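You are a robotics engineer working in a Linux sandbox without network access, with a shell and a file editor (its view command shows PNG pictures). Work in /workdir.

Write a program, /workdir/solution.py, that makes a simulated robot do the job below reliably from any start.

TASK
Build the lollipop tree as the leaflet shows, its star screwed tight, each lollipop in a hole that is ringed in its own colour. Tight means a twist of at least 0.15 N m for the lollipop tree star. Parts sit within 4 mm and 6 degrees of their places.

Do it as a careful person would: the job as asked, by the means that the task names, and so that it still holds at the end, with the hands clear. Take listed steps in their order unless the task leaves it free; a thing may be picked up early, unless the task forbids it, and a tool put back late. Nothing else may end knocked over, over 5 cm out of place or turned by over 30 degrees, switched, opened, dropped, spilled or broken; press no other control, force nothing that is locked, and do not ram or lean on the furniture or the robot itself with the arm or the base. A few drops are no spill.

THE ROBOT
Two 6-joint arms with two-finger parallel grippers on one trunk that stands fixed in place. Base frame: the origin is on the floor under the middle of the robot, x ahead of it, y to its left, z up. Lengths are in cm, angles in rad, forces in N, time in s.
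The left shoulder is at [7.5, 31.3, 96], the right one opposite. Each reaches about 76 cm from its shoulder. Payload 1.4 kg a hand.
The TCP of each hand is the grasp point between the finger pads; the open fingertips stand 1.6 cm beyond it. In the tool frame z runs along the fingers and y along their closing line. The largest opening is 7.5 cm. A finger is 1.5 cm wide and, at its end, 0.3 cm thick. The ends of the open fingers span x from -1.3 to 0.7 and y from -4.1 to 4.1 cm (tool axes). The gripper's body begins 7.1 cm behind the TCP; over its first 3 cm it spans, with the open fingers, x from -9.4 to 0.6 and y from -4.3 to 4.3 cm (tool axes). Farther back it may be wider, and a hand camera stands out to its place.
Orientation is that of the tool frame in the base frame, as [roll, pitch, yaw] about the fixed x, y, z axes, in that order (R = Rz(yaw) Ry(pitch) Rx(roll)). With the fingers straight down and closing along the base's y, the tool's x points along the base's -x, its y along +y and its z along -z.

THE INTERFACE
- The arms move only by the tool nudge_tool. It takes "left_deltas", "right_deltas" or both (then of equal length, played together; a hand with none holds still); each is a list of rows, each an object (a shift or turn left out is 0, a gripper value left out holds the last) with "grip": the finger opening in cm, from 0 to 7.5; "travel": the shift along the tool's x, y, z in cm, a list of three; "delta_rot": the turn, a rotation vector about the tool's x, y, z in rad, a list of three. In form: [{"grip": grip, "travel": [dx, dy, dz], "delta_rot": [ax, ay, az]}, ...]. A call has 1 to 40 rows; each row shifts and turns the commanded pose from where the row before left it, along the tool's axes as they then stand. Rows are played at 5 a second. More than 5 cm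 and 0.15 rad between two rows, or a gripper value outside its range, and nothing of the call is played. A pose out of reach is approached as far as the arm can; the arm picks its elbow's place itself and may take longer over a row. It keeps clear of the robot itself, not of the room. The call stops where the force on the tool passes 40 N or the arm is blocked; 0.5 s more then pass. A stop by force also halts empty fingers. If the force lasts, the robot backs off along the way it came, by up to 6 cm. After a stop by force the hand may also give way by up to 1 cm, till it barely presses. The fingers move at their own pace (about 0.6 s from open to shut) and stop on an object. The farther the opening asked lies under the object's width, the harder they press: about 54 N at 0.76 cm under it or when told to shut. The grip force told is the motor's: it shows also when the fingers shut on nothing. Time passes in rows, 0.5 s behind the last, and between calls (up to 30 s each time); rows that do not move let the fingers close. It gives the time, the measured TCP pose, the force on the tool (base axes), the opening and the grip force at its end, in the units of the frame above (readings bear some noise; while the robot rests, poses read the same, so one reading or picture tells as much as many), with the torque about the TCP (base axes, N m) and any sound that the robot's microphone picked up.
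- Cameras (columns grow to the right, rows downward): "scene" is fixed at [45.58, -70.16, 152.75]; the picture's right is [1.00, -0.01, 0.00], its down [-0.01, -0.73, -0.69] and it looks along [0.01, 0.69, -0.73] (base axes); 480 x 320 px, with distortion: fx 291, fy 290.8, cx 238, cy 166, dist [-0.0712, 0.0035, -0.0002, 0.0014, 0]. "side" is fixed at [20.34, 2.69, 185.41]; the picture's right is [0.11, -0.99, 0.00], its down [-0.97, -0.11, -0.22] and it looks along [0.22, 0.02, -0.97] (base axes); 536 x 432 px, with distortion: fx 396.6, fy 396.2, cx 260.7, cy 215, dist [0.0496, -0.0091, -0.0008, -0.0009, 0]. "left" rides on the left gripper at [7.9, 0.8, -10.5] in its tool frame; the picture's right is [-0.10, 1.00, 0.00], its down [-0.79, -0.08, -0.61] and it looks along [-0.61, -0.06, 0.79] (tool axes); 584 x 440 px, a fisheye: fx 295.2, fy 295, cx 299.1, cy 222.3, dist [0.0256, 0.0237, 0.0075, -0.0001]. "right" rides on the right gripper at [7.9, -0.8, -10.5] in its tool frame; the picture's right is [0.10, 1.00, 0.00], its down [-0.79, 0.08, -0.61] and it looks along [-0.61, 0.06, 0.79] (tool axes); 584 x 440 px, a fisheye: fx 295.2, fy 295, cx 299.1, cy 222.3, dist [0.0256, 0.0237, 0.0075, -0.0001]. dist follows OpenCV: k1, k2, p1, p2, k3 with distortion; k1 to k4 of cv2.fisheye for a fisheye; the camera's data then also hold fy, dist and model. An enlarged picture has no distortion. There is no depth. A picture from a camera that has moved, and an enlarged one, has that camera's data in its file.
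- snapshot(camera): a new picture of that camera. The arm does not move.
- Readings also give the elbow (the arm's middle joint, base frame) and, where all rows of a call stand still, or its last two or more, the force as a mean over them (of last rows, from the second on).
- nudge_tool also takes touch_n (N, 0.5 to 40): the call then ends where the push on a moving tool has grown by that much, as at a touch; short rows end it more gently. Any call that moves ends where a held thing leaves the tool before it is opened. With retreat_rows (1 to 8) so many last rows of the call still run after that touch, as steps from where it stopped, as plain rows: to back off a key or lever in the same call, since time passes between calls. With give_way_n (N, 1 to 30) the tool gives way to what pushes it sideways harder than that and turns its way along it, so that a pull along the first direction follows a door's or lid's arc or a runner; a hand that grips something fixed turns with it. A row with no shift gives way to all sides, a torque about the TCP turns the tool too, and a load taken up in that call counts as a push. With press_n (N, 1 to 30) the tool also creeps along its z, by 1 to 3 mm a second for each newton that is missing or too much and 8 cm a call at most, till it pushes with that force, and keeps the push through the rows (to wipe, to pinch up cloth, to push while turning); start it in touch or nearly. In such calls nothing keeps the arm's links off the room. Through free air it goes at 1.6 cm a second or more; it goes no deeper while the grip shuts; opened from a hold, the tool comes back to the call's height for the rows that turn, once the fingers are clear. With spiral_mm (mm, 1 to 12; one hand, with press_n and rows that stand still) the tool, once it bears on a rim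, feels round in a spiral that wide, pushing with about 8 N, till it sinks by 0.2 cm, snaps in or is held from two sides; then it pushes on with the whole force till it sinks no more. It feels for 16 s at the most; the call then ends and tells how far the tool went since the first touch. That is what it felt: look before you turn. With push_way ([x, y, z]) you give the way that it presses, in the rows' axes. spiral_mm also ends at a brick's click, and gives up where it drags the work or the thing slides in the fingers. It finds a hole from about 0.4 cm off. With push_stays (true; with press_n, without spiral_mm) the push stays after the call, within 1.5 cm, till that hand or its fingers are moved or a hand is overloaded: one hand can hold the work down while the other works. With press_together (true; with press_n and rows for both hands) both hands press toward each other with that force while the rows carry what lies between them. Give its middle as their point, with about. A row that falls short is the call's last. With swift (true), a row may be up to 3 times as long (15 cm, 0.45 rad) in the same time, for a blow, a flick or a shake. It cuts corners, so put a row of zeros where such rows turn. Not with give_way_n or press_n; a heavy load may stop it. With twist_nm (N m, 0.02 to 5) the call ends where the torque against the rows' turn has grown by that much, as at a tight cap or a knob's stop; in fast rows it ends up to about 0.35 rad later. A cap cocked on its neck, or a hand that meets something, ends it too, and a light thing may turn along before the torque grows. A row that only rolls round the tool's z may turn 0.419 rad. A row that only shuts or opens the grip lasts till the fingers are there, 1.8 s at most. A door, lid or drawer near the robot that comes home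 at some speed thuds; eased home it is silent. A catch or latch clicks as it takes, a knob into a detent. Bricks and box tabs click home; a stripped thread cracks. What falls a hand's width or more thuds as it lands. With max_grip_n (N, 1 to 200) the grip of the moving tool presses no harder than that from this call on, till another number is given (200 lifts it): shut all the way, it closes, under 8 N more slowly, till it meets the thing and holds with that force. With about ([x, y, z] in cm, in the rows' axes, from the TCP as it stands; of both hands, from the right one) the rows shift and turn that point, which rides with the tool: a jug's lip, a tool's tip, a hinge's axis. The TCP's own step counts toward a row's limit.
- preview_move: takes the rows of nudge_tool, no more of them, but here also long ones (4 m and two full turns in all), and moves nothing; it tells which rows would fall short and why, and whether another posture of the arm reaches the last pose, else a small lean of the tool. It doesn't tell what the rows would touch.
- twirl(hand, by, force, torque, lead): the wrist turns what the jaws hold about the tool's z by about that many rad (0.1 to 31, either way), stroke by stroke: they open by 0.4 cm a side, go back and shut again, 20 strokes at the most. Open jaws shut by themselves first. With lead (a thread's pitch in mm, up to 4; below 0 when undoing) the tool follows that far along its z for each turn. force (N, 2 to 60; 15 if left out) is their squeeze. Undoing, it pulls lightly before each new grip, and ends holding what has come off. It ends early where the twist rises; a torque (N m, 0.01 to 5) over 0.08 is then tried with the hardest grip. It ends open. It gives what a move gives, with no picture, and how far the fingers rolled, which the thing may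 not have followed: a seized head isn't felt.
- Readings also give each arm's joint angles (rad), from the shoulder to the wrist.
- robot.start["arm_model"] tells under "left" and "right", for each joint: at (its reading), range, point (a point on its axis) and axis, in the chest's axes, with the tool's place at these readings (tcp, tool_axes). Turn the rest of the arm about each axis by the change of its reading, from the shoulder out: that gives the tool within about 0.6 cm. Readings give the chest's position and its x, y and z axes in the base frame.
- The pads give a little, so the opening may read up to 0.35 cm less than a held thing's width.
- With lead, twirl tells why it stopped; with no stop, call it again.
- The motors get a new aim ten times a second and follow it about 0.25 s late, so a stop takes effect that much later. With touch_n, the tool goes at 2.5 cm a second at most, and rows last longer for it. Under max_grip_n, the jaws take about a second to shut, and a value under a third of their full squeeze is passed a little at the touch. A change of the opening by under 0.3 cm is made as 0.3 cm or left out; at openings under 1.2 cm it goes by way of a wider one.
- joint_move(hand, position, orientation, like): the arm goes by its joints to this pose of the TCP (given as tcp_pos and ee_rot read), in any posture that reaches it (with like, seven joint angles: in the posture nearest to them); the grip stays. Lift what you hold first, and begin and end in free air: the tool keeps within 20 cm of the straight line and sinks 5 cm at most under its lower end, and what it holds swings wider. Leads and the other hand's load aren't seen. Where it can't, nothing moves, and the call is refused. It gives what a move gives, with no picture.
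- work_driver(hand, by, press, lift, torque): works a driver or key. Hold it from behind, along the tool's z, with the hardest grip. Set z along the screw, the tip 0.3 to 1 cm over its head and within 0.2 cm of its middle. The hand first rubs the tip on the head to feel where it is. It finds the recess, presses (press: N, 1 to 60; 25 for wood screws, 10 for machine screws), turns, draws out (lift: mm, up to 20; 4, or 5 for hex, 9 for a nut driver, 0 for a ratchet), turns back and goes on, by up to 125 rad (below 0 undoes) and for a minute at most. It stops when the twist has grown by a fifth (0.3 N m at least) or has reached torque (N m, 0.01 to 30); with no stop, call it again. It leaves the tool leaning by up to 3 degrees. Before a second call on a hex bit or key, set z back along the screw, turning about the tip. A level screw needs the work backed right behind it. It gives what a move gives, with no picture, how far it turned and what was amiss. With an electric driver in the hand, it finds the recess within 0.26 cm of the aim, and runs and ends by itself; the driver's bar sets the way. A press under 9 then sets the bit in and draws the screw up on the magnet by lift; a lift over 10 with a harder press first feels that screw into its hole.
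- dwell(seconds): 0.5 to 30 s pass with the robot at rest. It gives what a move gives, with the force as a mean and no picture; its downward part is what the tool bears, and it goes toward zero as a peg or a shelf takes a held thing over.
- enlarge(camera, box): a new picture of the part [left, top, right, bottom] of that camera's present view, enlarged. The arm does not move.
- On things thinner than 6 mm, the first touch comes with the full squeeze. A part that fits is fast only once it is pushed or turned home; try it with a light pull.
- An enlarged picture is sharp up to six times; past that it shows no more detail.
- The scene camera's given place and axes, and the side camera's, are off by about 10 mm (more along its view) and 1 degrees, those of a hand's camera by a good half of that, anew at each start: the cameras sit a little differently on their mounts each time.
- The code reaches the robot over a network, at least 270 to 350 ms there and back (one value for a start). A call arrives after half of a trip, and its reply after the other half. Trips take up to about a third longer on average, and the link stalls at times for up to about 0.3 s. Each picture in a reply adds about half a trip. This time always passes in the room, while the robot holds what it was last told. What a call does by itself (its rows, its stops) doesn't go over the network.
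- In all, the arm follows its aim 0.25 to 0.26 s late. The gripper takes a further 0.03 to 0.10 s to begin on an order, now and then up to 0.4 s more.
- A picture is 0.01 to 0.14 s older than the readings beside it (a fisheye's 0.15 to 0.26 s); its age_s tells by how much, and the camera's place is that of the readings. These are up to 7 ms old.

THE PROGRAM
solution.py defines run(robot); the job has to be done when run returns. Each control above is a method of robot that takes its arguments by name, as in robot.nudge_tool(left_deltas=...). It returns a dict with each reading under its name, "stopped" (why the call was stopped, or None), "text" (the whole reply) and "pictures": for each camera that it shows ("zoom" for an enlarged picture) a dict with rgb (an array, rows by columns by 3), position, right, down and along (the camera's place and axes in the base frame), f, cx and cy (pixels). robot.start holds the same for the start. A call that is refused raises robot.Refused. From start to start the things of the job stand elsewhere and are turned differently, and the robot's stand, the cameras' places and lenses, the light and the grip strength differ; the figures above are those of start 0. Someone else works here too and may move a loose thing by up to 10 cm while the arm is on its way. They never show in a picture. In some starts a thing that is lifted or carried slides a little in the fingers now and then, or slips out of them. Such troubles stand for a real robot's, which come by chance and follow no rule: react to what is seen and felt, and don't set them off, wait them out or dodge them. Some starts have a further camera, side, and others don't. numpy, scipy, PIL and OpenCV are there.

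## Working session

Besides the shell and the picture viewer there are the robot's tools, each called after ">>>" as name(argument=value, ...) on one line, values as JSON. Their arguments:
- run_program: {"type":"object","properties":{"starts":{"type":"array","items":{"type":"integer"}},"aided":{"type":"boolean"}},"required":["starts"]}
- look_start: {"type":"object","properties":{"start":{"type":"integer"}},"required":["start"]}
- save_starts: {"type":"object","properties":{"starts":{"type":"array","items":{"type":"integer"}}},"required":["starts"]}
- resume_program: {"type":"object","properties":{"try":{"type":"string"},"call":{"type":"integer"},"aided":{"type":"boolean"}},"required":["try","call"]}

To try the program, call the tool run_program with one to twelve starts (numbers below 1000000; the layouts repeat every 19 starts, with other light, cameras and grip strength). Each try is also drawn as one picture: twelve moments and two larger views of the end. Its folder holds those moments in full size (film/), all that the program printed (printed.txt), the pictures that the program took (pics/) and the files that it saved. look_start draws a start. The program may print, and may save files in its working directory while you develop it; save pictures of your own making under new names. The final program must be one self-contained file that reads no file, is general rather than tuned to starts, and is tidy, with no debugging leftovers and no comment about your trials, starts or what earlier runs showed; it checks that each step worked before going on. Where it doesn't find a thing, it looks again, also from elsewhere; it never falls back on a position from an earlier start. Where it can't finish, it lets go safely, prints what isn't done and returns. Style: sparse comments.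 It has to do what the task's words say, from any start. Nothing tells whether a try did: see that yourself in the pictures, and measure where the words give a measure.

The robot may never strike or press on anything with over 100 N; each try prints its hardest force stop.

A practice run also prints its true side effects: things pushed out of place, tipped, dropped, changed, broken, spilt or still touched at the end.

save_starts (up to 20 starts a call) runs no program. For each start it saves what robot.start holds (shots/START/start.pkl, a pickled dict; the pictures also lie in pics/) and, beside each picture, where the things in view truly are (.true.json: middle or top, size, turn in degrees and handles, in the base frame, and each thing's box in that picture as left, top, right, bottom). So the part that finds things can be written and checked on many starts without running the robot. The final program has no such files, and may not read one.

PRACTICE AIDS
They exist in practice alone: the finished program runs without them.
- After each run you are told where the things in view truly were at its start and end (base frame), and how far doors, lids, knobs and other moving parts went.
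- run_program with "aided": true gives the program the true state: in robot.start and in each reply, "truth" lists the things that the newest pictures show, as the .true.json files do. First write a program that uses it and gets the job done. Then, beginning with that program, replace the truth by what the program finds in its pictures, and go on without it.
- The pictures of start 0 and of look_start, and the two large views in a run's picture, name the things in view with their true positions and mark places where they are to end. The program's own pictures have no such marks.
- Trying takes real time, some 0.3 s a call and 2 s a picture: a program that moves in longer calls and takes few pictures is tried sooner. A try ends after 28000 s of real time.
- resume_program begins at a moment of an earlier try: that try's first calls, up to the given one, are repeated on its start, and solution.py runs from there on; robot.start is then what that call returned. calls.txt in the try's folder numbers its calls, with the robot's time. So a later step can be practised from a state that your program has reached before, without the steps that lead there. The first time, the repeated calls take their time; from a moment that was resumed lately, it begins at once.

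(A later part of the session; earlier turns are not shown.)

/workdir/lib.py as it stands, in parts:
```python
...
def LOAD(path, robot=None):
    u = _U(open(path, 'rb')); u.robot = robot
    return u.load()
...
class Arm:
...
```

View /workdir/runs/028_start4/film.png

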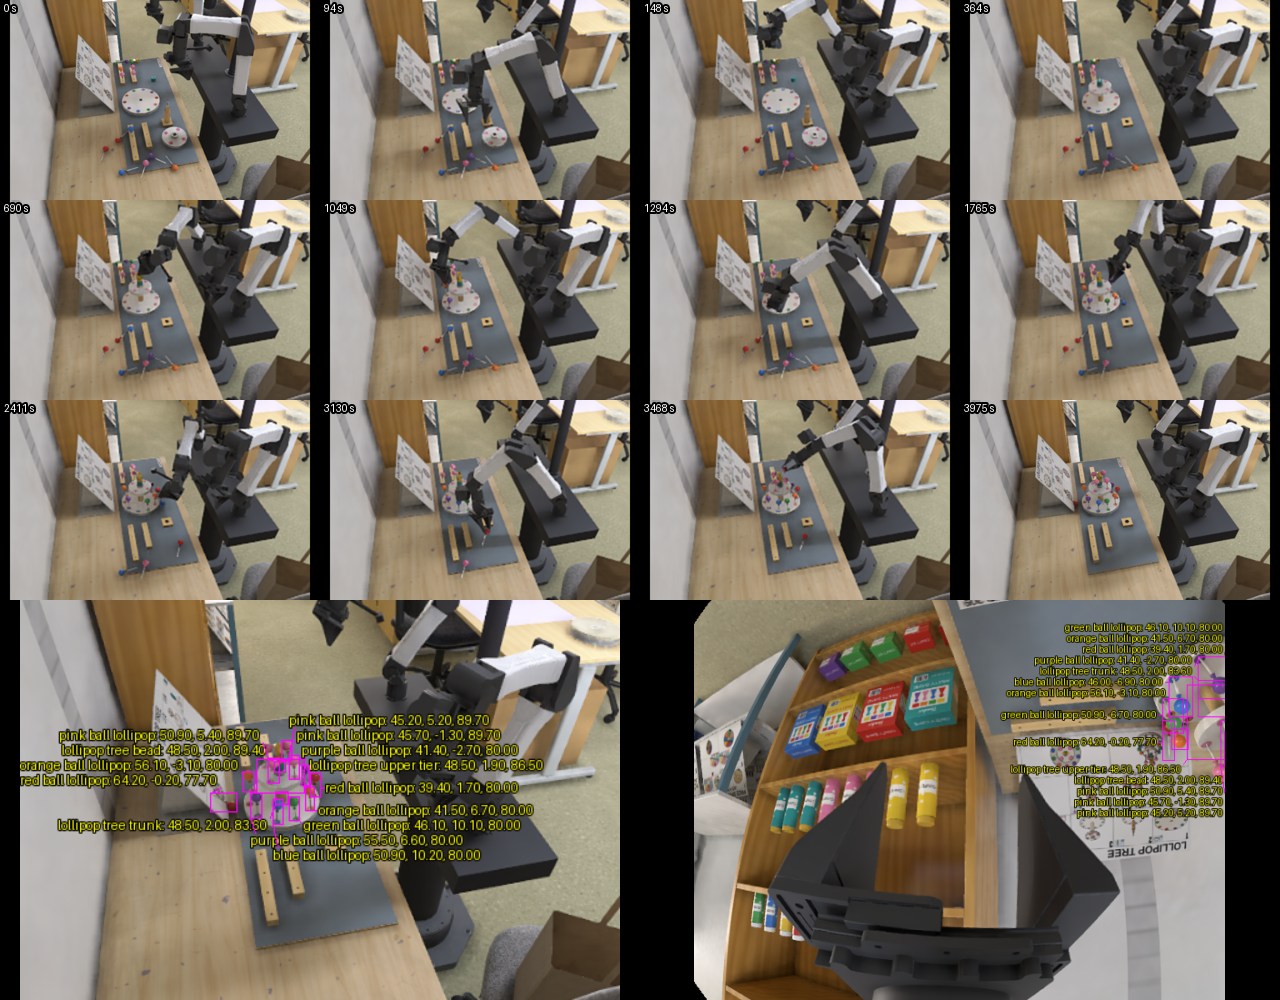

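```bash
cd /workdir; cat > lg.sh <<'E'
#!/bin/bash
# lg.sh RUN a b
awk -v a=$2 -v b=$3 '$1>=a && $1<=b' runs/$1/log.txt | cut -c1-${4:-190} | sed 's/  */ /g; s/\[ /[/g'
E
chmod +x lg.sh; ./lg.sh 028_start4 399 525
```

```text
399 FILLED star [0. 0. 14.35] 806.0
408 base [-0.01 -0.02 0.04] [0.08 -0.1 -0.24] 22
408 OPEN red [8.8 0. 0. ] 824.5
408 pick purple lollipop 8.84 right stick [53.39 -38.34 76.32] axis in tool [0.87 0. -0.5 ] 2.05 824.5
409 go right 2 [54.88 -39.74 82.08] off 0.61
410 spot purple lollipop [0.08 0.03 0.09] [0.28 0.86 0.45] q 0.7
412 spot purple lollipop [0. -0.01 0.01] [0.03 0.1 0.04] q 0.66
417 take right stick off [-0.01 -0. 0.02] [-0.43 -0.16 -0.02]
418 width 0.29 0.45 34.5
421 hold purple lollipop [4.72 0.01 -2.62] [0.83 -0. -0.55] moved [0.5 0.01 -0.6 ] 3.4 q 0.87
421 setting 1000.02 1000.0 least 0.69
421 hand over purple lollipop to left ball axis in tool [-0.13 -0.64 -0.75] [39.06 -11.93 82.94] 853.2
423 hold purple lollipop [4.7 0.02 -2.62] [0.83 -0. -0.55] moved [-0.01 0.01 -0. ] 0.13 q 0.9
425 spot purple lollipop [0.23 0.72 -0.43] [-3.55 0.73 -1.36] q 0.62
427 spot purple lollipop [-0. 0.03 -0.01] [-0.23 -0.03 -0.08] q 0.6
433 take left ball off [-0.04 0.01 0.05] [-0.23 0.1 0.25]
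434 width 2.5 2.56 31.7
437 hold purple lollipop [-0.18 0.01 0.83] [-0.15 -0.64 -0.75] moved [-0.02 0.01 -0.03] 1.06 q 0.68
438 setting 0.21 0.64 least 0.69
440 to [0. 0. 0.9] tip [0.01 0.02 1.07] tilt [0.2 -0.09 0. ] F [-9.6 1.7 -0.9]
441 hold purple lollipop [-0.17 -0.01 0.82] [-0.15 -0.64 -0.75] moved [0.01 -0.02 -0.01] 0.15 q 0.58
441 tree [0.01 0.24 0.01] [-0.12 -0.1 0.14] q 0.64
442 to [0. 0. 0.4] tip [-0.02 -0.13 0.7 ] tilt [0.4 0.07 0.04] F [1. 0.2 0.7]
443 to [0. 0. 0.4] tip [-0.06 -0.2 0.33] tilt [0.11 -0.15 -0.28] F [9.5 -0.8 -1.1]
444 to [0. 0. -0.8] tip [0.06 -0.08 -0.58] tilt [0.06 -0.32 -0.18] F [2.3 -0.4 0.7]
445 to [-0. -0. -2.4] tip [0.16 -0.18 -1.83] tilt [-0.14 -0.48 -0.25] F [-8.2 1.8 3.8]
446 to [0.16 -0.18 -2.03] tip [0.17 -0.18 -1.74] tilt [-0.05 -0.3 -0.23] F [-3.4 0.2 0. ]
449 spot purple lollipop [-0.23 0.01 -0.35] [-0. 0.03 -0. ] q 0.57
449 left [-0.23 0.01 -0.35] [-0. 0. 1.] ([55.2, 7.2, 80.0], 7, -145.0) 901.2
449 FILLED purple [7.12 5.17 0. ] 901.2
449 pick orange lollipop 2.24 right ball [58.07 -21.8 82.57] axis in tool [-0.15 0.5 -0.85] 4.16 901.2
452 spot orange lollipop [0.19 0.05 0.18] [-0.46 -0.12 0.02] q 0.53
454 spot orange lollipop [0.02 0.04 0. ] [-0.07 -0.22 0.01] q 0.61
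459 take right ball off [-0.04 -0.05 -0.06] [-0.17 0.44 -0.16]
460 width 2.53 2.56 31.3
462 hold orange lollipop [0.05 0.02 1.12] [-0.09 0.48 -0.88] moved [0.21 0.02 0.16] 3.99 q 0.75
462 setting 0.51 0.36 least 0.81
463 go right 2 [56.32 -3.3 86.64] off 0.73
464 to [0. 0. 0.9] tip [-0.59 0.38 0.31] tilt [0.93 2.17 0.01] F [-4.7 -1.8 -0.3]
465 hold orange lollipop [0.13 0.06 1.14] [-0.08 0.48 -0.87] moved [0.07 0.04 0.02] 0.72 q 0.65
465 tree [-0.1 0.03 -0.01] [-0. -0. -0.] q 0.01
465 TROUBLE Trouble('the right arm cannot go straight on')
465 setting 0.66 0.36 least 0.81
466 go right 1 [56.4 -2.99 86.89] off 0.58
467 to [0. 0. 0.9] tip [0.17 -0.2 1.25] tilt [-0.09 -0.32 0.32] F [6.5 3.3 -0.6]
468 hold orange lollipop [0.11 0.07 1.13] [-0.08 0.48 -0.87] moved [-0.02 0.01 -0.02] 0.14 q 0.75
468 tree [-0.15 -0.04 -0.01] [0.01 -0.01 -0.07] q 0.02
469 TROUBLE Shifted('the tree is not where it was')
470 stop right stopped in row 13 (right hand): the arm was blocked; the commanded pose is now the measured one [27.5 -37.15 103.08] [-2.5 0.4 -5.1] 2.47
470 FURTHER Trouble('the right arm cannot withdraw')
470 setting 0.78 0.36 least 0.81
471 go right 1 [56.82 -4.53 88.15] off 1.53
472 to [0. 0. 0.9] tip [1.14 -0.76 2.38] tilt [-1.32 -2.5 -0.43] F [7.3 1.9 0.1]
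473 hold orange lollipop [0.17 0.06 1.16] [-0.06 0.53 -0.85] moved [0.07 -0.01 0.03] 3.29 q 0.72
473 tree [0.52 0.16 0.19] [0.06 -0.09 0.08] q 0.69
474 to [0. 0. 0.4] tip [0.54 -0.05 1.63] tilt [-1.1 -1.41 0.01] F [-11.9 -4.1 -2. ]
475 to [0. 0. 0.4] tip [0.25 -0.14 0.74] tilt [-1.06 -1.45 -0.13] F [-13.2 -3.9 -1.5]
476 to [0. 0. -0.8] tip [0.64 -0.11 0.14] tilt [-1.01 -2.45 -0.02] F [8.5 1.4 2.6]
477 to [0. 0. 0.4] tip [0.22 0.01 0.15] tilt [-0.67 -1.94 -0.06] F [5.4 1. -0.4]
478 to [0. 0. 0.4] tip [-0.14 0.09 0.26] tilt [-0.47 -1.46 -0.08] F [8.4 2.4 -0.3]
479 to [0. 0. -0.8] tip [0.17 -0.06 0.09] tilt [-0.76 -2.06 -0.08] F [-0.2 0.4 1. ]
480 to [0. 0. 0.4] tip [-0.27 0.13 0.28] tilt [-0.38 -1.24 -0.08] F [9.2 3.6 -0.3]
481 to [0. 0. 0.4] tip [-0.05 0.03 0.72] tilt [-0.49 -1.47 -0.08] F [-4.2 -0.9 -0.5]
482 to [0. 0. -0.8] tip [0.3 -0.14 0.15] tilt [-0.85 -2.25 -0.1 ] F [8.3 1.8 1.3]
483 to [0. 0. 0.9] tip [-0.3 0.17 0.39] tilt [-0.18 -0.97 -0.12] F [-2.3 -0.3 -1.5]
484 hold orange lollipop [0.18 0.06 1.14] [-0.06 0.54 -0.84] moved [0. 0. -0.02] 0.56 q 0.66
484 tree [0.28 0.04 0.15] [0.08 -0.1 0.07] q 0.68
485 to [0. 0. 0.4] tip [-0.15 0.13 0.24] tilt [-0.43 -1.25 0.06] F [7.7 1.9 0.6]
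486 to [0. 0. 0.4] tip [-0.2 0.08 0.28] tilt [-0.41 -1.14 0.06] F [-7.7 -0.4 -1.1]
487 to [0. 0. -0.8] tip [0.29 -0.16 0.17] tilt [-0.84 -2.11 0.02] F [-0.1 0.1 1. ]
488 to [0. 0. 0.4] tip [-0.18 0.07 0.13] tilt [-0.34 -1.07 0.05] F [-11.3 -3.1 -0.9]
489 to [0. 0. 0.4] tip [-0.07 -0.04 0.61] tilt [-0.4 -1.23 -0.02] F [-13. -3.2 -1. ]
490 to [0. 0. -0.8] tip [0.14 -0.13 0.16] tilt [-0.62 -1.8 -0.08] F [-2.1 0. 0.2]
491 to [0. 0. 0.4] tip [-0.06 -0.01 0.63] tilt [-0.38 -1.35 0.01] F [12.7 3.2 0.6]
492 to [0. 0. -0.8] tip [0.2 -0.14 0.17] tilt [-0.65 -1.91 0.02] F [1. 1.6 1.9]
493 to [0. 0. 0.9] tip [-0.32 0.11 0.81] tilt [-0.16 -0.89 0.01] F [0.5 0.4 -1.7]
494 hold orange lollipop [0.18 0.06 1.14] [-0.06 0.54 -0.84] moved [0. 0. -0.] 0.21 q 0.71
494 tree [0.22 0.05 0.15] [0.09 -0.11 0.09] q 0.68
495 to [-0.05 -0.19 0.4 ] tip [-0.19 -0.14 0.84] tilt [-0.62 -1.28 -0.04] F [11.2 3.5 -0.3]
496 to [-0.05 -0.19 0.4 ] tip [-0.15 -0.16 0.81] tilt [-0.61 -1.3 -0.07] F [-3.3 -1.5 -0.7]
497 to [-0.05 -0.19 -0.8 ] tip [0.39 -0.34 0.19] tilt [-0.89 -2.29 0.07] F [2.1 0.6 0.1]
498 to [-0.05 -0.19 0.4 ] tip [0.09 -0.18 0.23] tilt [-0.63 -1.8 0.02] F [7.4 2.6 -0.3]
499 to [-0.05 -0.19 0.4 ] tip [-0.05 -0.16 0.33] tilt [-0.65 -1.78 0.09] F [6.3 1.2 -0.1]
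500 to [-0.05 -0.19 -0.8 ] tip [0.1 -0.2 0.19] tilt [-0.82 -2.32 0.13] F [12.1 5.1 2. ]
501 to [-0.05 -0.19 0.4 ] tip [-0.35 -0.02 0.26] tilt [-0.33 -1.29 0.09] F [0. 0.2 -0.8]
502 to [-0.05 -0.19 0.4 ] tip [-0.17 -0.12 0.68] tilt [-0.45 -1.54 0.09] F [-3.3 -1.9 -1.3]
503 to [-0.05 -0.19 -0.8 ] tip [0.18 -0.29 0.12] tilt [-0.68 -2.11 0.03] F [-9.8 -2.8 0.8]
504 to [0. 0. 0.9] tip [-0.42 0.07 0.35] tilt [-0.15 -1.01 0.07] F [-3.1 -2.4 -3.6]
505 hold orange lollipop [0.16 0.07 1.12] [-0.06 0.55 -0.83] moved [-0.01 0.01 -0.02] 0.58 q 0.73
505 tree [0.24 0. 0.14] [0.08 -0.11 0.02] q 0.68
506 to [-0.15 0.14 0.4 ] tip [-0.33 0.09 0.27] tilt [-0.47 -1.32 -0.05] F [7.1 1.3 0.2]
507 to [-0.15 0.14 0.4 ] tip [-0.34 0.08 0.25] tilt [-0.46 -1.26 -0.07] F [-0.3 0. -0.8]
508 to [-0.15 0.14 -0.8 ] tip [-0.05 -0.01 0.13] tilt [-0.63 -1.86 -0.11] F [-0.6 -0.6 2.1]
509 to [-0.15 0.14 0.4 ] tip [-0.25 0.11 0.39] tilt [-0.4 -1.35 -0.1 ] F [0.1 -0.7 -3.5]
510 to [-0.15 0.14 -0.8 ] tip [-0.01 0.01 0.09] tilt [-0.6 -1.91 -0.13] F [2.9 0.8 1.8]
511 to [-0.15 0.14 0.4 ] tip [-0.38 0.18 0.18] tilt [-0.26 -1.17 -0.13] F [-0.1 0.2 -2. ]
512 to [-0.15 0.14 0.4 ] tip [-0.16 0.09 0.54] tilt [-0.37 -1.47 -0.12] F [0. 0.7 -1.2]
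513 to [-0.15 0.14 -0.8 ] tip [0.14 -0.03 0.19] tilt [-0.62 -2.08 -0.18] F [-0.8 -0.2 1.3]
514 to [0. 0. 0.9] tip [-0.26 0.16 0.8 ] tilt [-0.13 -1.03 -0.19] F [-0.5 -0.4 -0.8]
515 hold orange lollipop [0.18 0.06 1.12] [-0.06 0.55 -0.83] moved [0.01 -0. -0. ] 0.15 q 0.74
515 tree [0.19 0.01 0.14] [0.09 -0.12 0.04] q 0.68
516 to [0.19 0.06 0.4 ] tip [-0.01 0.06 0.82] tilt [-0.33 -1.33 -0. ] F [-5. -1. -1.2]
517 to [0.19 0.06 0.4 ] tip [0.24 -0.05 0.9 ] tilt [-0.5 -1.7 0. ] F [-1.3 -0.9 0.2]
518 to [0.19 0.06 -0.8 ] tip [0.65 -0.13 0.13] tilt [-0.65 -2.49 -0.13] F [0.5 -0.2 2.1]
519 to [0.19 0.06 0.4 ] tip [0.26 0.07 0.15] tilt [-0.35 -1.94 -0.11] F [-7.7 -2.4 -0.7]
520 to [0.19 0.06 0.4 ] tip [0.22 0.1 0.2 ] tilt [-0.31 -1.87 -0.1 ] F [1.1 -0.7 -0.7]
521 to [0.19 0.06 -0.8 ] tip [0.32 0.07 0.13] tilt [-0.48 -2.27 -0.08] F [2.6 -0.8 2.4]
522 to [0.19 0.06 0.4 ] tip [-0.13 0.29 0.15] tilt [-0.05 -1.39 -0.04] F [-1. -0.1 -0.5]
523 to [0.19 0.06 0.4 ] tip [0.06 0.19 0.7 ] tilt [-0.17 -1.59 -0.07] F [-2.3 0.2 0. ]
524 to [0.19 0.06 -0.8 ] tip [0.48 0.01 0.17] tilt [-0.43 -2.25 -0.04] F [1.2 0.2 1.7]
525 TROUBLE Trouble('the orange lollipop does not go in')
525 setting 0.11 0.36 least 0.81
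```

```bash
cd /workdir; cat sh.py; ls runs/028_start4/dbg | grep tree | grep jpg | head -40 | tr '\n' ' '; cat tl.py | head -50
```

```text
import sys,glob,cv2,numpy as np
# sh.py run from to [size] [cols]
r=glob.glob(f'runs/{sys.argv[1]}*')[0];a,b=int(sys.argv[2]),int(sys.argv[3]);n=int(sys.argv[4]) if len(sys.argv)>4 else 400;c=int(sys.argv[5]) if len(sys.argv)>5 else 4
I=[cv2.resize(cv2.imread(f),(n,n),interpolation=cv2.INTER_AREA) for f in sorted(glob.glob(r+'/dbg/*.jpg')) if a<=int(f.split('/')[-1][:4])<=b]
c=min(c,len(I));I+=[I[0]*0]*(-len(I)%c);cv2.imwrite('a.png',np.vstack([np.hstack(I[k:k+c]) for k in range(0,len(I),c)]))
0089_tree.jpg 0113_tree.jpg 0165_tree.jpg 0201_tree.jpg 0441_tree.jpg 0465_tree.jpg 0468_tree.jpg 0473_tree.jpg 0484_tree.jpg 0494_tree.jpg 0505_tree.jpg 0515_tree.jpg 0528_tree.jpg 0538_tree.jpg 0548_tree.jpg 0558_tree.jpg 0569_tree.jpg 0582_tree.jpg 0605_tree.jpg 0616_tree.jpg 0627_tree.jpg 0637_tree.jpg 0648_tree.jpg 0661_tree.jpg 0672_tree.jpg 0683_tree.jpg 0694_tree.jpg 0704_tree.jpg 0722_tree.jpg 0738_tree.jpg 0759_tree.jpg 0799_tree.jpg 0894_tree.jpg 0941_tree.jpg 0952_tree.jpg 0962_tree.jpg 0972_tree.jpg 0983_tree.jpg 0996_tree.jpg 1007_tree.jpg import os,glob,sys;os.environ['OFF']='1';exec(open('lib.py').read())
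from PIL import Image
BX={0:48,1:43,2:53,3:48,4:48,5:43,6:38,7:48,8:38,9:43,10:38,11:43,13:48,14:48,15:48,16:43,17:43,18:43}
def nominal(s): s%=19;return np.array([BX[s],{2:-3}.get(s,7 if s in(1,3,5,6,7,14,17,18) else 2),77.2])
def tdir(x):
    t,y=np.radians([x['tilt'],x['yaw']]);return np.array([np.sin(t)*np.cos(y),np.sin(t)*np.sin(y),np.cos(t)])
SETS=[0,1,2,5,9,10,11,14,17]
def ortho(vs,z,xs,ys,img=lambda v:v.smooth):
    P=np.stack([*np.meshgrid(xs,ys,indexing='ij'),np.full((len(xs),len(ys)),z)],-1)
    L=[]
    for a in {v.arm for v in vs}:
        own=[v for v in vs if v.arm is a]
        free=ndimage.binary_erosion(np.max([v.rgb.mean(-1) for v in own],0)>.5*a.white.mean(),iterations=3).astype(np.float32)
        for v in own:
            px=v.project(P);o=v.sample(img(v),px);o[(v.sample(free,px)<.99)|(v.ray(px)[...,2]>-.5)]=np.nan;L.append(o)
    return np.array(L)
def draw(v,pieces,T,im=None,reach=.1,s=1):
    if im is None: im=cv2.resize(v.rgb,None,fx=s,fy=s)
    p,n,px,w=edges(v,pieces,T,reach)
    for a,b in zip(v.project(carry(T,p)),w):
        cv2.circle(im,tuple(int(round((c+.5)*s-.5)) for c in a),1,(0,255,0) if b>.25 else (255,0,0),-1)
    return im
def mont(ims,n,name='a.png',size=None):
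    if size: ims=[cv2.resize(i,size,interpolation=cv2.INTER_AREA) for i in ims]
    ims=list(ims)+[np.zeros_like(ims[0])]*(-len(ims)%n)
    Image.fromarray(np.vstack([np.hstack(ims[k:k+n]) for k in range(0,len(ims),n)])).save(name)
def tri(vs,pxs):
    D=[v.ray(np.array(p,float)) for v,p in zip(vs,pxs)];M=[np.eye(3)-np.outer(d,d) for d in D]
    return np.linalg.solve(sum(M),sum(m@at(v.T) for m,v in zip(M,vs)))
def getset(s):
    A,V,tr,T=LOAD(f'cal/cal{s}.pkl');vs=[v for t,v in V if t!='tips']
    for v in vs:v.place()
    return A,vs,tr,T,T@pose(-nominal(s)-[.7,0,0])
def check(things,tr,W):
    tr=list(tr)
    for t in things:
        if t is None: print('  MISSING');continue
        T=inv(W)@t.T;c=at(T)+axis(T)*{'lollipop':-3.1,'trunk':6.4,'tier':1.55,'bead':1.3,'star':2.7}[t.kind]
        m=[x for x in tr if t.name.split()[0] in x['name'] and norm(c-x['centre'])<4]
        e=c-m[0]['centre'] if m else None;tl=np.degrees(angle(axis(T),Z))
        if m: tr.remove(m[0])
        if e is None or norm(e)>.8 or abs(tl-m[0]['tilt'])>8 or getattr(t,'quality',1)<.35: print('  ',t.name,c,'err',e,'tilt',round(tl),m and m[0]['tilt'],'q',round(getattr(t,'quality',1),2),getattr(t,'n',''))
    print('  unmatched',[(x['name'],x['centre']) for x in tr])
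import warnings;warnings.filterwarnings('ignore')
ALL=[s for s in range(19) if os.path.exists(f'sv/{s}.pkl')]
def getsv(s):
    t,tr=LOAD(f'sv/{s}.pkl');return t,tr,t.base@pose(-nominal(s)-[.7,0,0])
PAL=np.array([(220,30,30),(255,140,0),(0,180,0),(30,60,255),(140,50,200),(255,150,200),(0,200,200),(255,255,0),(170,120,50),(220,190,140),(255,255,255),(90,110,130),(140,140,140),(30,30,30),(90,50,10),(0,0,0)],np.uint8)
def crop(v,p,r,im=None,n=200):
    E=frame(at(v.T),p-at(v.T),axis(v.T,0));d=norm(p-at(v.T));g=np.linspace(-r,r,n)
```

```bash
cd /workdir; cat > sh.py <<'E'
import sys,glob,cv2,numpy as np
# sh.py run spec [size] [cols]   spec = a-b[:tag] or list a,b,c
r=glob.glob(f'runs/{sys.argv[1]}')[0];n=int(sys.argv[3]) if len(sys.argv)>3 else 400;c=int(sys.argv[4]) if len(sys.argv)>4 else 4
spec,_,tag=sys.argv[2].partition(':')
def want(f):
    k=int(f.split('/')[-1][:4])
    return tag in f.split('/')[-1] and any(int(s.split('-')[0])<=k<=int(s.split('-')[-1]) for s in spec.split(','))
I=[cv2.resize(cv2.imread(f),(n,n),interpolation=cv2.INTER_AREA) for f in sorted(glob.glob(r+'/dbg/*.jpg')) if want(f)]
c=min(c,len(I));I+=[I[0]*0]*(-len(I)%c);cv2.imwrite('a.png',np.vstack([np.hstack(I[k:k+c]) for k in range(0,len(I),c)]))
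E
python sh.py 028_start4 441,465,494,605,941,1500:tree 480 3; ls runs/028_start4/pics | wc -l
```

```text
946
```

View /workdir/a.png

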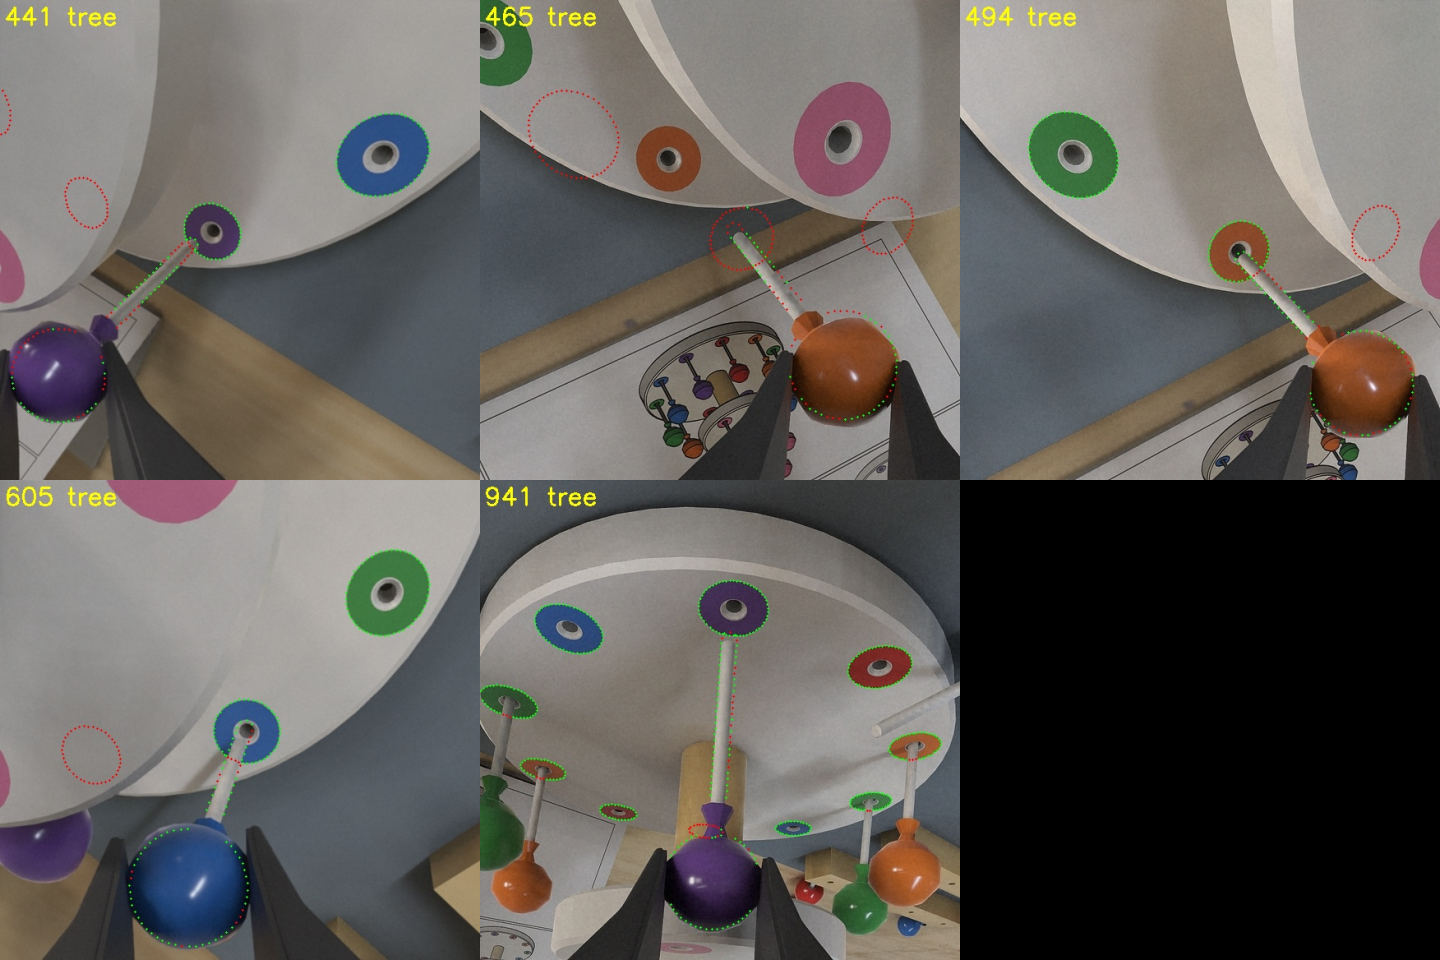

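```bash
cd /workdir; ls runs/028_start4 | head -30 | tr '\n' ' '; sed -n 461,472p runs/028_start4/calls.txt | cut -c1-420; cat runs/028_start4/pics/$(ls runs/028_start4/pics | grep json | sed -n 100p) | cut -c1-800
```

```text
at1071.pkl at1122.pkl at126.pkl at1359.pkl at1426.pkl at173.pkl at1734.pkl at1864.pkl at1909.pkl at1943.pkl at1999.pkl at2245.pkl at2310.pkl at2365.pkl at399.pkl at408.pkl at449.pkl at590.pkl at746.pkl at768.pkl at807.pkl at879.pkl at904.pkl at99.pkl calls.txt dbg film film.png log.txt pics 461 921.5 s nudge_tool
462 922.1 s enlarge
463 924.7 s nudge_tool
464 925.7 s nudge_tool
465 926.1 s enlarge
466 927.8 s nudge_tool
467 928.9 s nudge_tool
468 929.2 s enlarge
469 930.8 s nudge_tool
470 934.8 s nudge_tool
471 938.5 s nudge_tool
472 940.1 s nudge_tool
{"position": [31.72, -30.51, 92.81], "right": [0.4965, 0.8677, 0.0213], "down": [0.7697, -0.4515, 0.4512], "along": [0.4012, -0.2077, -0.8921], "f": 678.7, "cx": 329.4, "cy": 409.3, "age_s": 0.219}
```

```bash
cd /workdir; python sh.py 028_start4 494,605:hold 750 2
```

```text
(no output)
```

View /workdir/a.png

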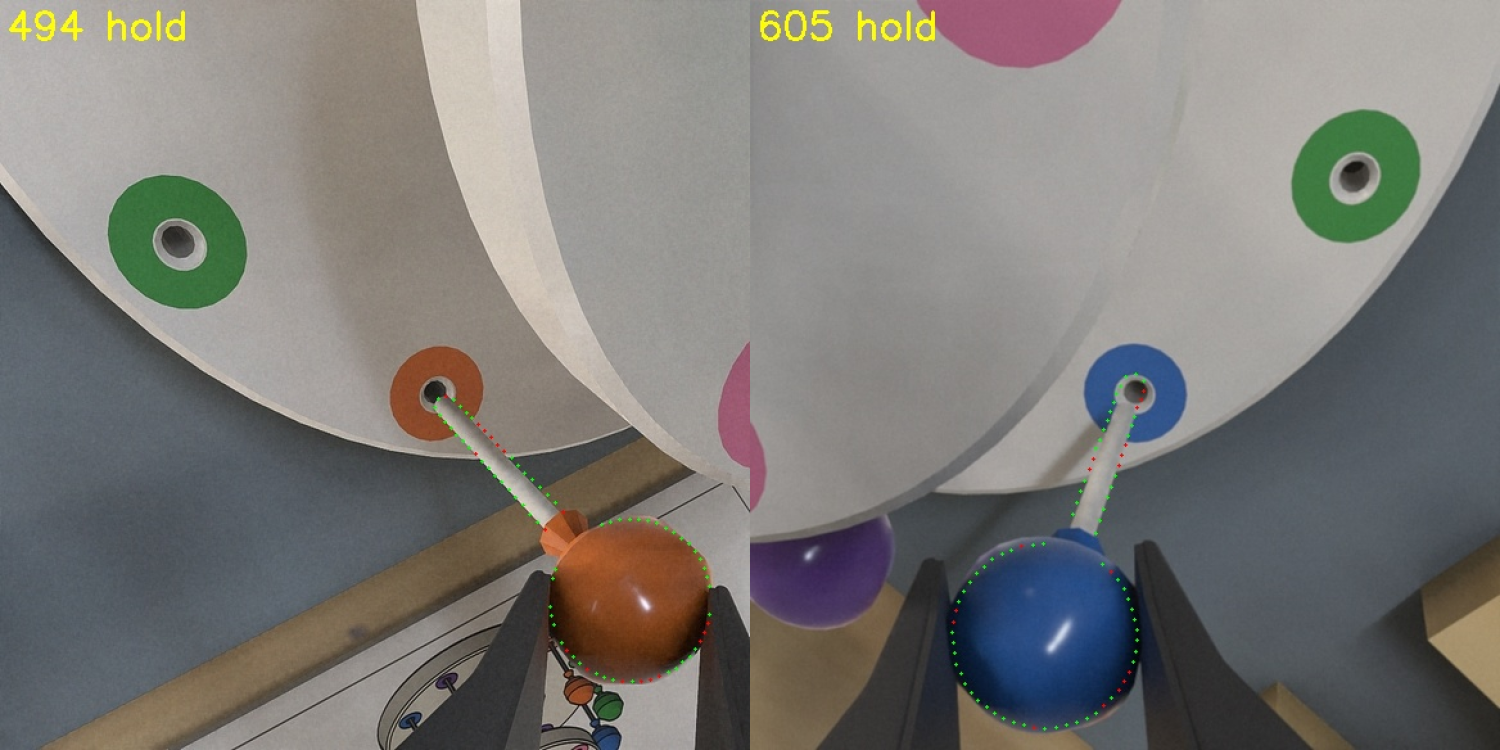

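```bash
cd /workdir; tail -8 runs/028_start5/log.txt | cut -c1-220; echo; grep -E "FILLED|OPEN|TROUBLE|FURTHER|GONE|stop|SOUND" runs/028_start3/log.txt | cut -c1-190 | awk '!/FILLED|OPEN/ || $1!=p {print} {p=$1}' | head -50;  echo; grep -E "FILLED|OPEN|TROUBLE|FURTHER|GONE|stop|SOUND" runs/028_start1/log.txt | cut -c1-150 | awk '!/FILLED|OPEN/ || $1!=p {print} {p=$1}'
```

```text
42 calibration 171 0 0.85 [42.95  9.07 78.12  0.04]

102 FILLED trunk [0. 0. 0.] 223.4
128 FILLED tier [ 0.    0.   10.75] 267.5
153 FILLED bead [ 0.    0.   14.35] 307.4
414 FILLED star [ 0.    0.   14.35] 809.2
442 TROUBLE Trouble('the red lollipop was not passed on')
449 TROUBLE Trouble('the red lollipop was not passed on')
454 TROUBLE Trouble('the red lollipop was not passed on')
461 TROUBLE Trouble('the red lollipop was not passed on')
466 TROUBLE Trouble('the red lollipop was not passed on')
471 OPEN red [8.8 0.  0. ] 969.5
499 TROUBLE Trouble('the left arm cannot withdraw')
505 TROUBLE Trouble('the left arm finds no way')
505 TROUBLE Trouble('the left arm cannot withdraw')
505 TROUBLE Trouble('the left arm cannot withdraw')
505 TROUBLE Trouble('the left arm cannot withdraw')
505 TROUBLE Trouble('the left arm cannot withdraw')
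505 TROUBLE Trouble('the left arm cannot withdraw')
505 TROUBLE Trouble('the left arm cannot withdraw')
505 TROUBLE Trouble('the left arm cannot withdraw')
505 TROUBLE Trouble('the left arm cannot withdraw')
505 TROUBLE Trouble('the left arm cannot withdraw')
505 TROUBLE Trouble('the left arm cannot withdraw')
505 TROUBLE Trouble('the left arm cannot withdraw')
505 TROUBLE Trouble('the left arm cannot withdraw')
505 TROUBLE Trouble('the left arm cannot withdraw')
505 TROUBLE Trouble('the left arm cannot withdraw')
505 TROUBLE Trouble('the blue lollipop was missed')
505 TROUBLE Trouble('the blue lollipop was missed')
505 TROUBLE Trouble('the blue lollipop was missed')
505 TROUBLE Trouble('the blue lollipop was missed')
505 TROUBLE Trouble('the blue lollipop was missed')
505 TROUBLE Trouble('the left arm cannot withdraw')
505 TROUBLE Trouble('the left arm cannot withdraw')
505 TROUBLE Trouble('the left arm cannot withdraw')
505 TROUBLE Trouble('the left arm cannot withdraw')
505 TROUBLE Trouble('the left arm cannot withdraw')
505 TROUBLE Trouble('the left arm cannot withdraw')
505 TROUBLE Trouble('the left arm cannot withdraw')
505 TROUBLE Trouble('the left arm cannot withdraw')
505 TROUBLE Trouble('the left arm cannot withdraw')
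505 TROUBLE Trouble('the left arm cannot withdraw')
505 TROUBLE Trouble('the left arm cannot withdraw')
505 TROUBLE Trouble('the left arm cannot withdraw')
505 TROUBLE Trouble('the left arm cannot withdraw')
505 TROUBLE Trouble('the left arm cannot withdraw')
505 TROUBLE Trouble('the left arm cannot withdraw')
505 TROUBLE Trouble('the left arm cannot withdraw')
505 TROUBLE Trouble('the left arm cannot withdraw')
505 TROUBLE Trouble('the left arm cannot withdraw')
505 TROUBLE Trouble('the left arm cannot withdraw')

88 TROUBLE Trouble('the right arm cannot go straight on')
124 TROUBLE Trouble('the trunk does not go in')
160 TROUBLE Trouble('the trunk does not go in')
196 TROUBLE Trouble('the trunk does not go in')
230 FILLED trunk [0. 0. 0.] 448.7
256 FILLED tier [ 0.    0.   10.75] 495.0
278 FILLED bead [ 0.    0.   14.35] 531.2
481    stop right stopped in row 3 (right hand): the torque grew by the amount asked; the commanded pose is now the measured one [42.62  7.31 95.35] [
485 FILLED star [ 0.    0.   14.35] 947.6
541 FILLED red [8.8 0.  0. ] 1050.2
579 FILLED purple [7.12 5.17 0.  ] 1116.1
646 TROUBLE Trouble('the orange lollipop does not go in')
702 TROUBLE Trouble('the orange lollipop does not go in')
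757 FILLED orange [ 7.12 -5.17  0.  ] 1363.7
803 TROUBLE Trouble('the blue lollipop has turned in the hand')
814 FILLED blue [2.72 8.37 0.  ] 1467.5
832 TROUBLE Trouble('the green lollipop has turned in the hand')
868 TROUBLE Trouble('the green lollipop was not passed on')
874 TROUBLE Trouble('the green lollipop was not passed on')
885 TROUBLE Lost('the green lollipop got lost')
912 TROUBLE Trouble('the green lollipop has turned in the hand')
916 OPEN green [ 2.72 -8.37  0.  ] 1647.9
981 TROUBLE Trouble('the green lollipop does not go in')
1037 TROUBLE Trouble('the green lollipop does not go in')
1092 TROUBLE Trouble('the green lollipop does not go in')
1114 TROUBLE Trouble('the green lollipop was not passed on')
1121 TROUBLE Trouble('the green lollipop was not passed on')
1122 TROUBLE Trouble('there is no room for the green lollipop')
1122 TROUBLE Trouble('there is no room for the green lollipop')
1122 TROUBLE Trouble('there is no room for the green lollipop')
1124 TROUBLE Lost('the blue lollipop got lost')
1149 TROUBLE Trouble('the blue lollipop was not passed on')
1154 TROUBLE Trouble('the blue lollipop was not passed on')
1159 TROUBLE Trouble('the blue lollipop was not passed on')
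1164 TROUBLE Trouble('the blue lollipop was not passed on')
1169 OPEN blue [-2.72 -8.37  0.  ] 2060.8
1208 FILLED orange [-7.12  5.17  0.  ] 2127.3
1243 TROUBLE Trouble('the purple lollipop has turned in the hand')
1254 TROUBLE Lost('the purple lollipop got lost')
1280 TROUBLE Trouble('the purple lollipop has turned in the hand')
1336 TROUBLE Trouble('the purple lollipop does not go in')
1391 TROUBLE Trouble('the purple lollipop does not go in')
1395 OPEN purple [-7.12 -5.17  0.  ] 2411.2
1468 FILLED red [-8.8  0.   0. ] 2529.1
```

```bash
cd /workdir; ./lg.sh 028_start3 414 505 170 | grep -v "cannot withdraw" | head -90
```

```text
414 FILLED star [0. 0. 14.35] 809.2
425 base [-0.03 0.07 -0.1 ] [-0.07 0. -1.25] 25
425 pick red lollipop 13.07 left ball [54.73 47.79 76.52] axis in tool [-0.85 0.5 -0.15] 4.16 838.0
428 spot red lollipop [-0.14 0.03 0.14] [-0.11 -0.18 0.82] q 0.86
430 spot red lollipop [0.07 -0.02 -0.06] [0.22 0.47 -0.44] q 0.72
434 take left ball off [-0.02 0. -0.01] [-0.27 0.03 -0.23]
435 width 2.65 2.56 33.6
437 hold red lollipop [-0.14 -0.04 0.86] [-0.84 0.51 -0.16] moved [0.04 -0.04 0. ] 1.08 q 0.82
437 setting 1000.02 1000.0 least 2.23
437 hand over red lollipop to right stick axis in tool [-0.97 0. 0.26] [45.59 26.89 83.68] 865.1
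439 hold red lollipop [-0.16 -0.08 0.86] [-0.82 0.52 -0.22] moved [-0.02 -0.04 -0.01] 3.53 q 0.81
442 spot red lollipop [0. 0. 0.] [0. 0. 0.] q 0.0
442 TROUBLE Trouble('the red lollipop was not passed on')
442 setting 1000.02 1000.0 least 2.23
442 hand over red lollipop to right stick axis in tool [-0.71 0. 0.71] [39.24 28.45 84.9 ] 883.6
445 hold red lollipop [-0.2 -0.08 0.88] [-0.78 0.55 -0.3 ] moved [-0.04 0. 0.02] 5.35 q 0.78
447 spot red lollipop [-0.28 -0. 0.06] [-1.44 0.77 -1.84] q 0.39
449 spot red lollipop [-0.09 0.02 0.06] [-0.1 0.07 -0.2 ] q 0.32
449 TROUBLE Trouble('the red lollipop was not passed on')
449 setting 1000.02 1000.0 least 2.23
449 hand over red lollipop to right stick axis in tool [1. 0. -0.] [43.97 19.08 88.51] 907.7
452 hold red lollipop [-0.19 -0.01 0.86] [-0.77 0.57 -0.28] moved [0.02 0.07 -0.03] 1.26 q 0.52
454 spot red lollipop [0.01 -0.25 0.17] [-0.96 -0.31 0.32] q 0.3
454 TROUBLE Trouble('the red lollipop was not passed on')
454 setting 1000.02 1000.0 least 2.23
454 hand over red lollipop to right stick axis in tool [1. 0. -0.] [46.93 29.43 93.31] 923.2
457 hold red lollipop [-0.18 -0.01 0.82] [-0.75 0.58 -0.33] moved [0.01 0. -0.03] 3.26 q 0.79
459 spot red lollipop [0.24 -0.29 0.26] [-3.84 -5.54 -0.28] q 0.37
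461 spot red lollipop [-0.15 0.25 -0.68] [-1.7 -2.76 -0.24] q 0.29
461 TROUBLE Trouble('the red lollipop was not passed on')
461 setting 1000.02 1000.0 least 2.23
461 hand over red lollipop to right stick axis in tool [0.97 0. 0.26] [41.3 24.62 84. ] 939.8
464 hold red lollipop [-0.14 -0.05 0.85] [-0.72 0.59 -0.36] moved [0.04 -0.04 0.03] 2.56 q 0.63
466 spot red lollipop [-0.02 -0.1 -0.09] [-6.57 -0.52 1.74] q 0.34
466 TROUBLE Trouble('the red lollipop was not passed on')
467 set aside red lollipop [37.44 39.76 76.76] [-0.76 0.63 0.14] 0.98
468 go left 1 [37.31 39.38 81.26] off 0.6
471 OPEN red [8.8 0. 0. ] 969.5
471 pick purple lollipop 10.44 left ball [45.02 49. 76.74] axis in tool [0.87 0. -0.5 ] 4.16 969.5
473 spot purple lollipop [-0.02 -0.06 -0.02] [0.41 -0.49 -0.18] q 0.82
475 spot purple lollipop [-0.01 -0.01 -0.01] [-0.03 0.04 -0.07] q 0.81
478 take left ball off [-0.12 0.02 -0.03] [-0.07 0.21 -0.31]
479 width 2.58 2.56 34.0
481 hold purple lollipop [0.07 -0.05 0.94] [0.87 -0.01 -0.5 ] moved [0.15 -0.05 0.06] 0.42 q 0.69
481 setting 1.62 1000.0 least 0.63
481 hand over purple lollipop to right stick axis in tool [1. 0. -0.] [38.55 -12.4 82.66] 984.5
483 hold purple lollipop [0.08 -0.03 0.94] [0.87 -0. -0.49] moved [0. 0.02 -0. ] 0.17 q 0.73
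485 spot purple lollipop [-0.1 -0.24 -0.11] [-0.32 -1.25 -1.8 ] q 0.44
487 spot purple lollipop [0.4 -0.62 0.32] [0.71 0.44 -0.29] q 0.39
494 take right stick off [0.13 -0.07 0.04] [0.26 0.14 0.27]
495 width 0.29 0.45 34.9
499 hold purple lollipop [6.62 -0.05 0.23] [1. -0.01 -0.06] moved [0.85 -0.05 -0.34] 3.23 q 0.54
499 setting 1000.02 1000.0 least 0.63
499 hand over purple lollipop to left ball axis in tool [-0.15 -0.5 -0.85] [42.25 -14.51 88.13] 1014.2
502 hold purple lollipop [6.61 -0.05 0.16] [1. -0.01 -0.06] moved [-0.01 -0. -0.06] 0.55 q 0.82
505 go left 2 [12.97 37.86 155.27] off 80.25
505 TROUBLE Trouble('the left arm finds no way')
505 setting 1000.02 1000.0 least 0.63
505 hand over purple lollipop to left ball axis in tool [-0.15 -0.5 -0.85] [37.16 -11.95 85.37] 1042.4
505 setting 1000.02 1000.0 least 0.63
505 hand over purple lollipop to left ball axis in tool [-0. -0.5 -0.87] [41.11 -4.15 82.66] 1042.4
505 setting 1000.02 1000.0 least 0.63
505 hand over purple lollipop to left ball axis in tool [-0.15 -0.5 -0.85] [38.46 -11.72 84.67] 1042.4
505 OPEN purple [7.12 5.17 0. ] 1042.4
505 pick orange lollipop 2.36 right ball [56.68 -17.71 82.91] axis in tool [-0.15 0.5 -0.85] 4.16 1042.4
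505 pick orange lollipop 2.36 right ball [56.68 -17.71 82.91] axis in tool [-0.15 0.5 -0.85] 4.16 1042.4
505 pick orange lollipop 2.36 right ball [56.68 -17.71 82.91] axis in tool [-0.15 0.5 -0.85] 4.16 1042.4
505 pick orange lollipop 2.36 right ball [56.68 -17.71 82.91] axis in tool [-0.15 0.5 -0.85] 4.16 1042.4
505 pick orange lollipop 2.36 right ball [56.68 -17.71 82.91] axis in tool [-0.15 0.5 -0.85] 4.16 1042.4
505 OPEN orange [7.12 -5.17 0. ] 1042.4
505 pick blue lollipop 1.85 left ball [56.89 31.08 82.77] axis in tool [-0. -0.26 -0.97] 4.16 1042.4
505 pick blue lollipop 2.11 left ball [56.89 31.08 82.77] axis in tool [-0.5 0. -0.87] 4.16 1042.4
505 pick blue lollipop 2.49 left ball [56.89 31.08 82.77] axis in tool [-0.48 0.26 -0.84] 4.16 1042.4
505 pick blue lollipop 3.06 left ball [56.89 31.08 82.77] axis in tool [-0.13 -0.64 -0.75] 4.16 1042.4
505 TROUBLE Trouble('the blue lollipop was missed')
505 pick blue lollipop 3.34 left ball [56.89 31.08 82.77] axis in tool [-0.38 0.64 -0.66] 4.16 1042.4
505 pick blue lollipop 4.84 left ball [56.89 31.08 82.77] axis in tool [-0.38 0.64 -0.66] 4.16 1042.4
505 pick blue lollipop 4.92 left ball [56.89 31.08 82.77] axis in tool [-0.49 -0.64 -0.59] 4.16 1042.4
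505 pick blue lollipop 7.15 left ball [56.89 31.08 82.77] axis in tool [-0.77 0. -0.64] 4.16 1042.4
505 TROUBLE Trouble('the blue lollipop was missed')
505 pick blue lollipop 7.26 left ball [56.89 31.08 82.77] axis in tool [-0.62 -0.26 -0.74] 4.16 1042.4
505 pick blue lollipop 8.16 left ball [56.89 31.08 82.77] axis in tool [-0.77 0. -0.64] 4.16 1042.4
505 pick blue lollipop 8.58 left ball [56.89 31.08 82.77] axis in tool [-0.33 0.26 -0.91] 4.16 1042.4
505 pick blue lollipop 8.97 left ball [56.89 31.08 82.77] axis in tool [-0.49 -0.64 -0.59] 4.16 1042.4
505 TROUBLE Trouble('the blue lollipop was missed')
505 pick blue lollipop 9.13 left ball [56.89 31.08 82.77] axis in tool [-0. -0.26 -0.97] 4.16 1042.4
505 pick blue lollipop 9.56 left ball [56.89 31.08 82.77] axis in tool [0.13 -0.64 -0.75] 4.16 1042.4
505 pick blue lollipop 10.39 left ball [56.89 31.08 82.77] axis in tool [0.64 0. -0.77] 4.16 1042.4
505 pick blue lollipop 11.17 left ball [56.89 31.08 82.77] axis in tool [0.77 0. -0.64] 4.16 1042.4
505 TROUBLE Trouble('the blue lollipop was missed')
```

```bash
cd /workdir; export OMP_NUM_THREADS=1 OPENBLAS_NUM_THREADS=1; cat > t.py <<'E'
from tl import *
for f in ['028_start4/dbg/0462_hold','028_start4/dbg/0465_tree','028_start4/dbg/0468_tree','028_start4/dbg/0473_tree','028_start4/dbg/0494_tree','028_start3/dbg/0502_hold']:
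    v,_=LOAD('runs/'+f+'.pkl');print(f,v.q,v.arm.aim,v.arm.error[:6]*57)
import pickle
s=pickle.load(open(glob.glob('shots/*/start.pkl')[0],'rb'));print(s.keys());print(s['arm_model']['left']['range'],s['left_joint angles'])
a=Arm(type('R',(),{'start':s}),'left');print(a.motors.round(4).tolist());print(s['text'][:600])
E
python t.py
```

```text
028_start4/dbg/0462_hold [0.03 0.76 1.31 0.68 0.18 0.83] [0.03 0.74 1.32 0.68 0.18 0.83] [-0.22  0.06 -0.32 -3.46  2.1   0.46]
028_start4/dbg/0465_tree [0.35 1.28 0.36 1.21 0.3  0.7 ] [0.35 1.21 0.44 1.16 0.3  0.7 ] [-0.22  0.06 -0.32 -3.46  2.1   0.46]
028_start4/dbg/0468_tree [0.34 1.26 0.37 1.2  0.33 0.67] [0.34 1.24 0.4  1.19 0.32 0.68] [-0.22  0.06 -0.32 -3.46  2.1   0.46]
028_start4/dbg/0473_tree [0.34 1.2  0.46 1.12 0.32 0.69] [0.35 1.19 0.51 1.12 0.32 0.68] [-0.22  0.06 -0.32 -3.46  2.1   0.46]
028_start4/dbg/0494_tree [0.32 1.08 0.76 0.93 0.39 0.7 ] [0.32 1.07 0.79 0.93 0.38 0.7 ] [-0.22  0.06 -0.32 -3.46  2.1   0.46]
028_start3/dbg/0502_hold [ 0.    0.43  2.43 -0.65  0.93  1.1 ] [-0.    0.43  2.43 -0.65  0.93  1.1 ] [-0.1   0.62 -0.23  0.21 -0.82 -2.29]
dict_keys(['stopped', 'text', 'clock', 'left_tcp_pos', 'left_ee_rot', 'left_ft_force', 'left_torque', 'left_grip_width', 'left_finger_force', 'left_joint angles', 'left_elbow', 'right_tcp_pos', 'right_ee_rot', 'right_ft_force', 'right_torque', 'right_grip_width', 'right_finger_force', 'right_joint angles', 'right_elbow', 'chest position', 'chest axes', 'pictures', 'arm_model'])
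[[-2.58309, 3.01942], [-1.53589, 2.05949], [0.0, 0.0], [0.03491, 3.05433], [-1.53589, 1.53589], [0.03491, 3.10669], [-2.05949, 2.05949]] [0.187, 0.105, 0.0, 1.745, 1.295, 1.564, 0.187]
[-0.1862, 0.1052, 1.7436, 1.2959, -0.0053, -0.1878]
clock: 0.0
left_tcp_pos: [30.97, 24.37, 97.28]
left_ee_rot: [-3.137, -0.004, -3.14]
left_ft_force: [-1.2, 0.7, -0.2]
left_torque: [0.04, 0.01, -0.02]
left_grip_width: 7.5
left_finger_force: 0.0
left_joint angles: [0.187, 0.105, 0.0, 1.745, 1.295, 1.564, 0.187]
left_elbow: [10.7, 29.1, 122.31]
right_tcp_pos: [29.29, -41.04, 96.93]
right_ee_rot: [-3.131, -0.005, 3.14]
right_ft_force: [1.4, -0.6, 0.1]
right_torque: [-0.02, -0.03, -0.02]
right_grip_width: 7.5
right_finger_force: 0.1
right_joint angles: [-0.374, 0.099, 0.0, 1.765, 1.278, 1.583, -0.372]
right_elbow: [10.3, -31.7, 122.29]
chest posit
```

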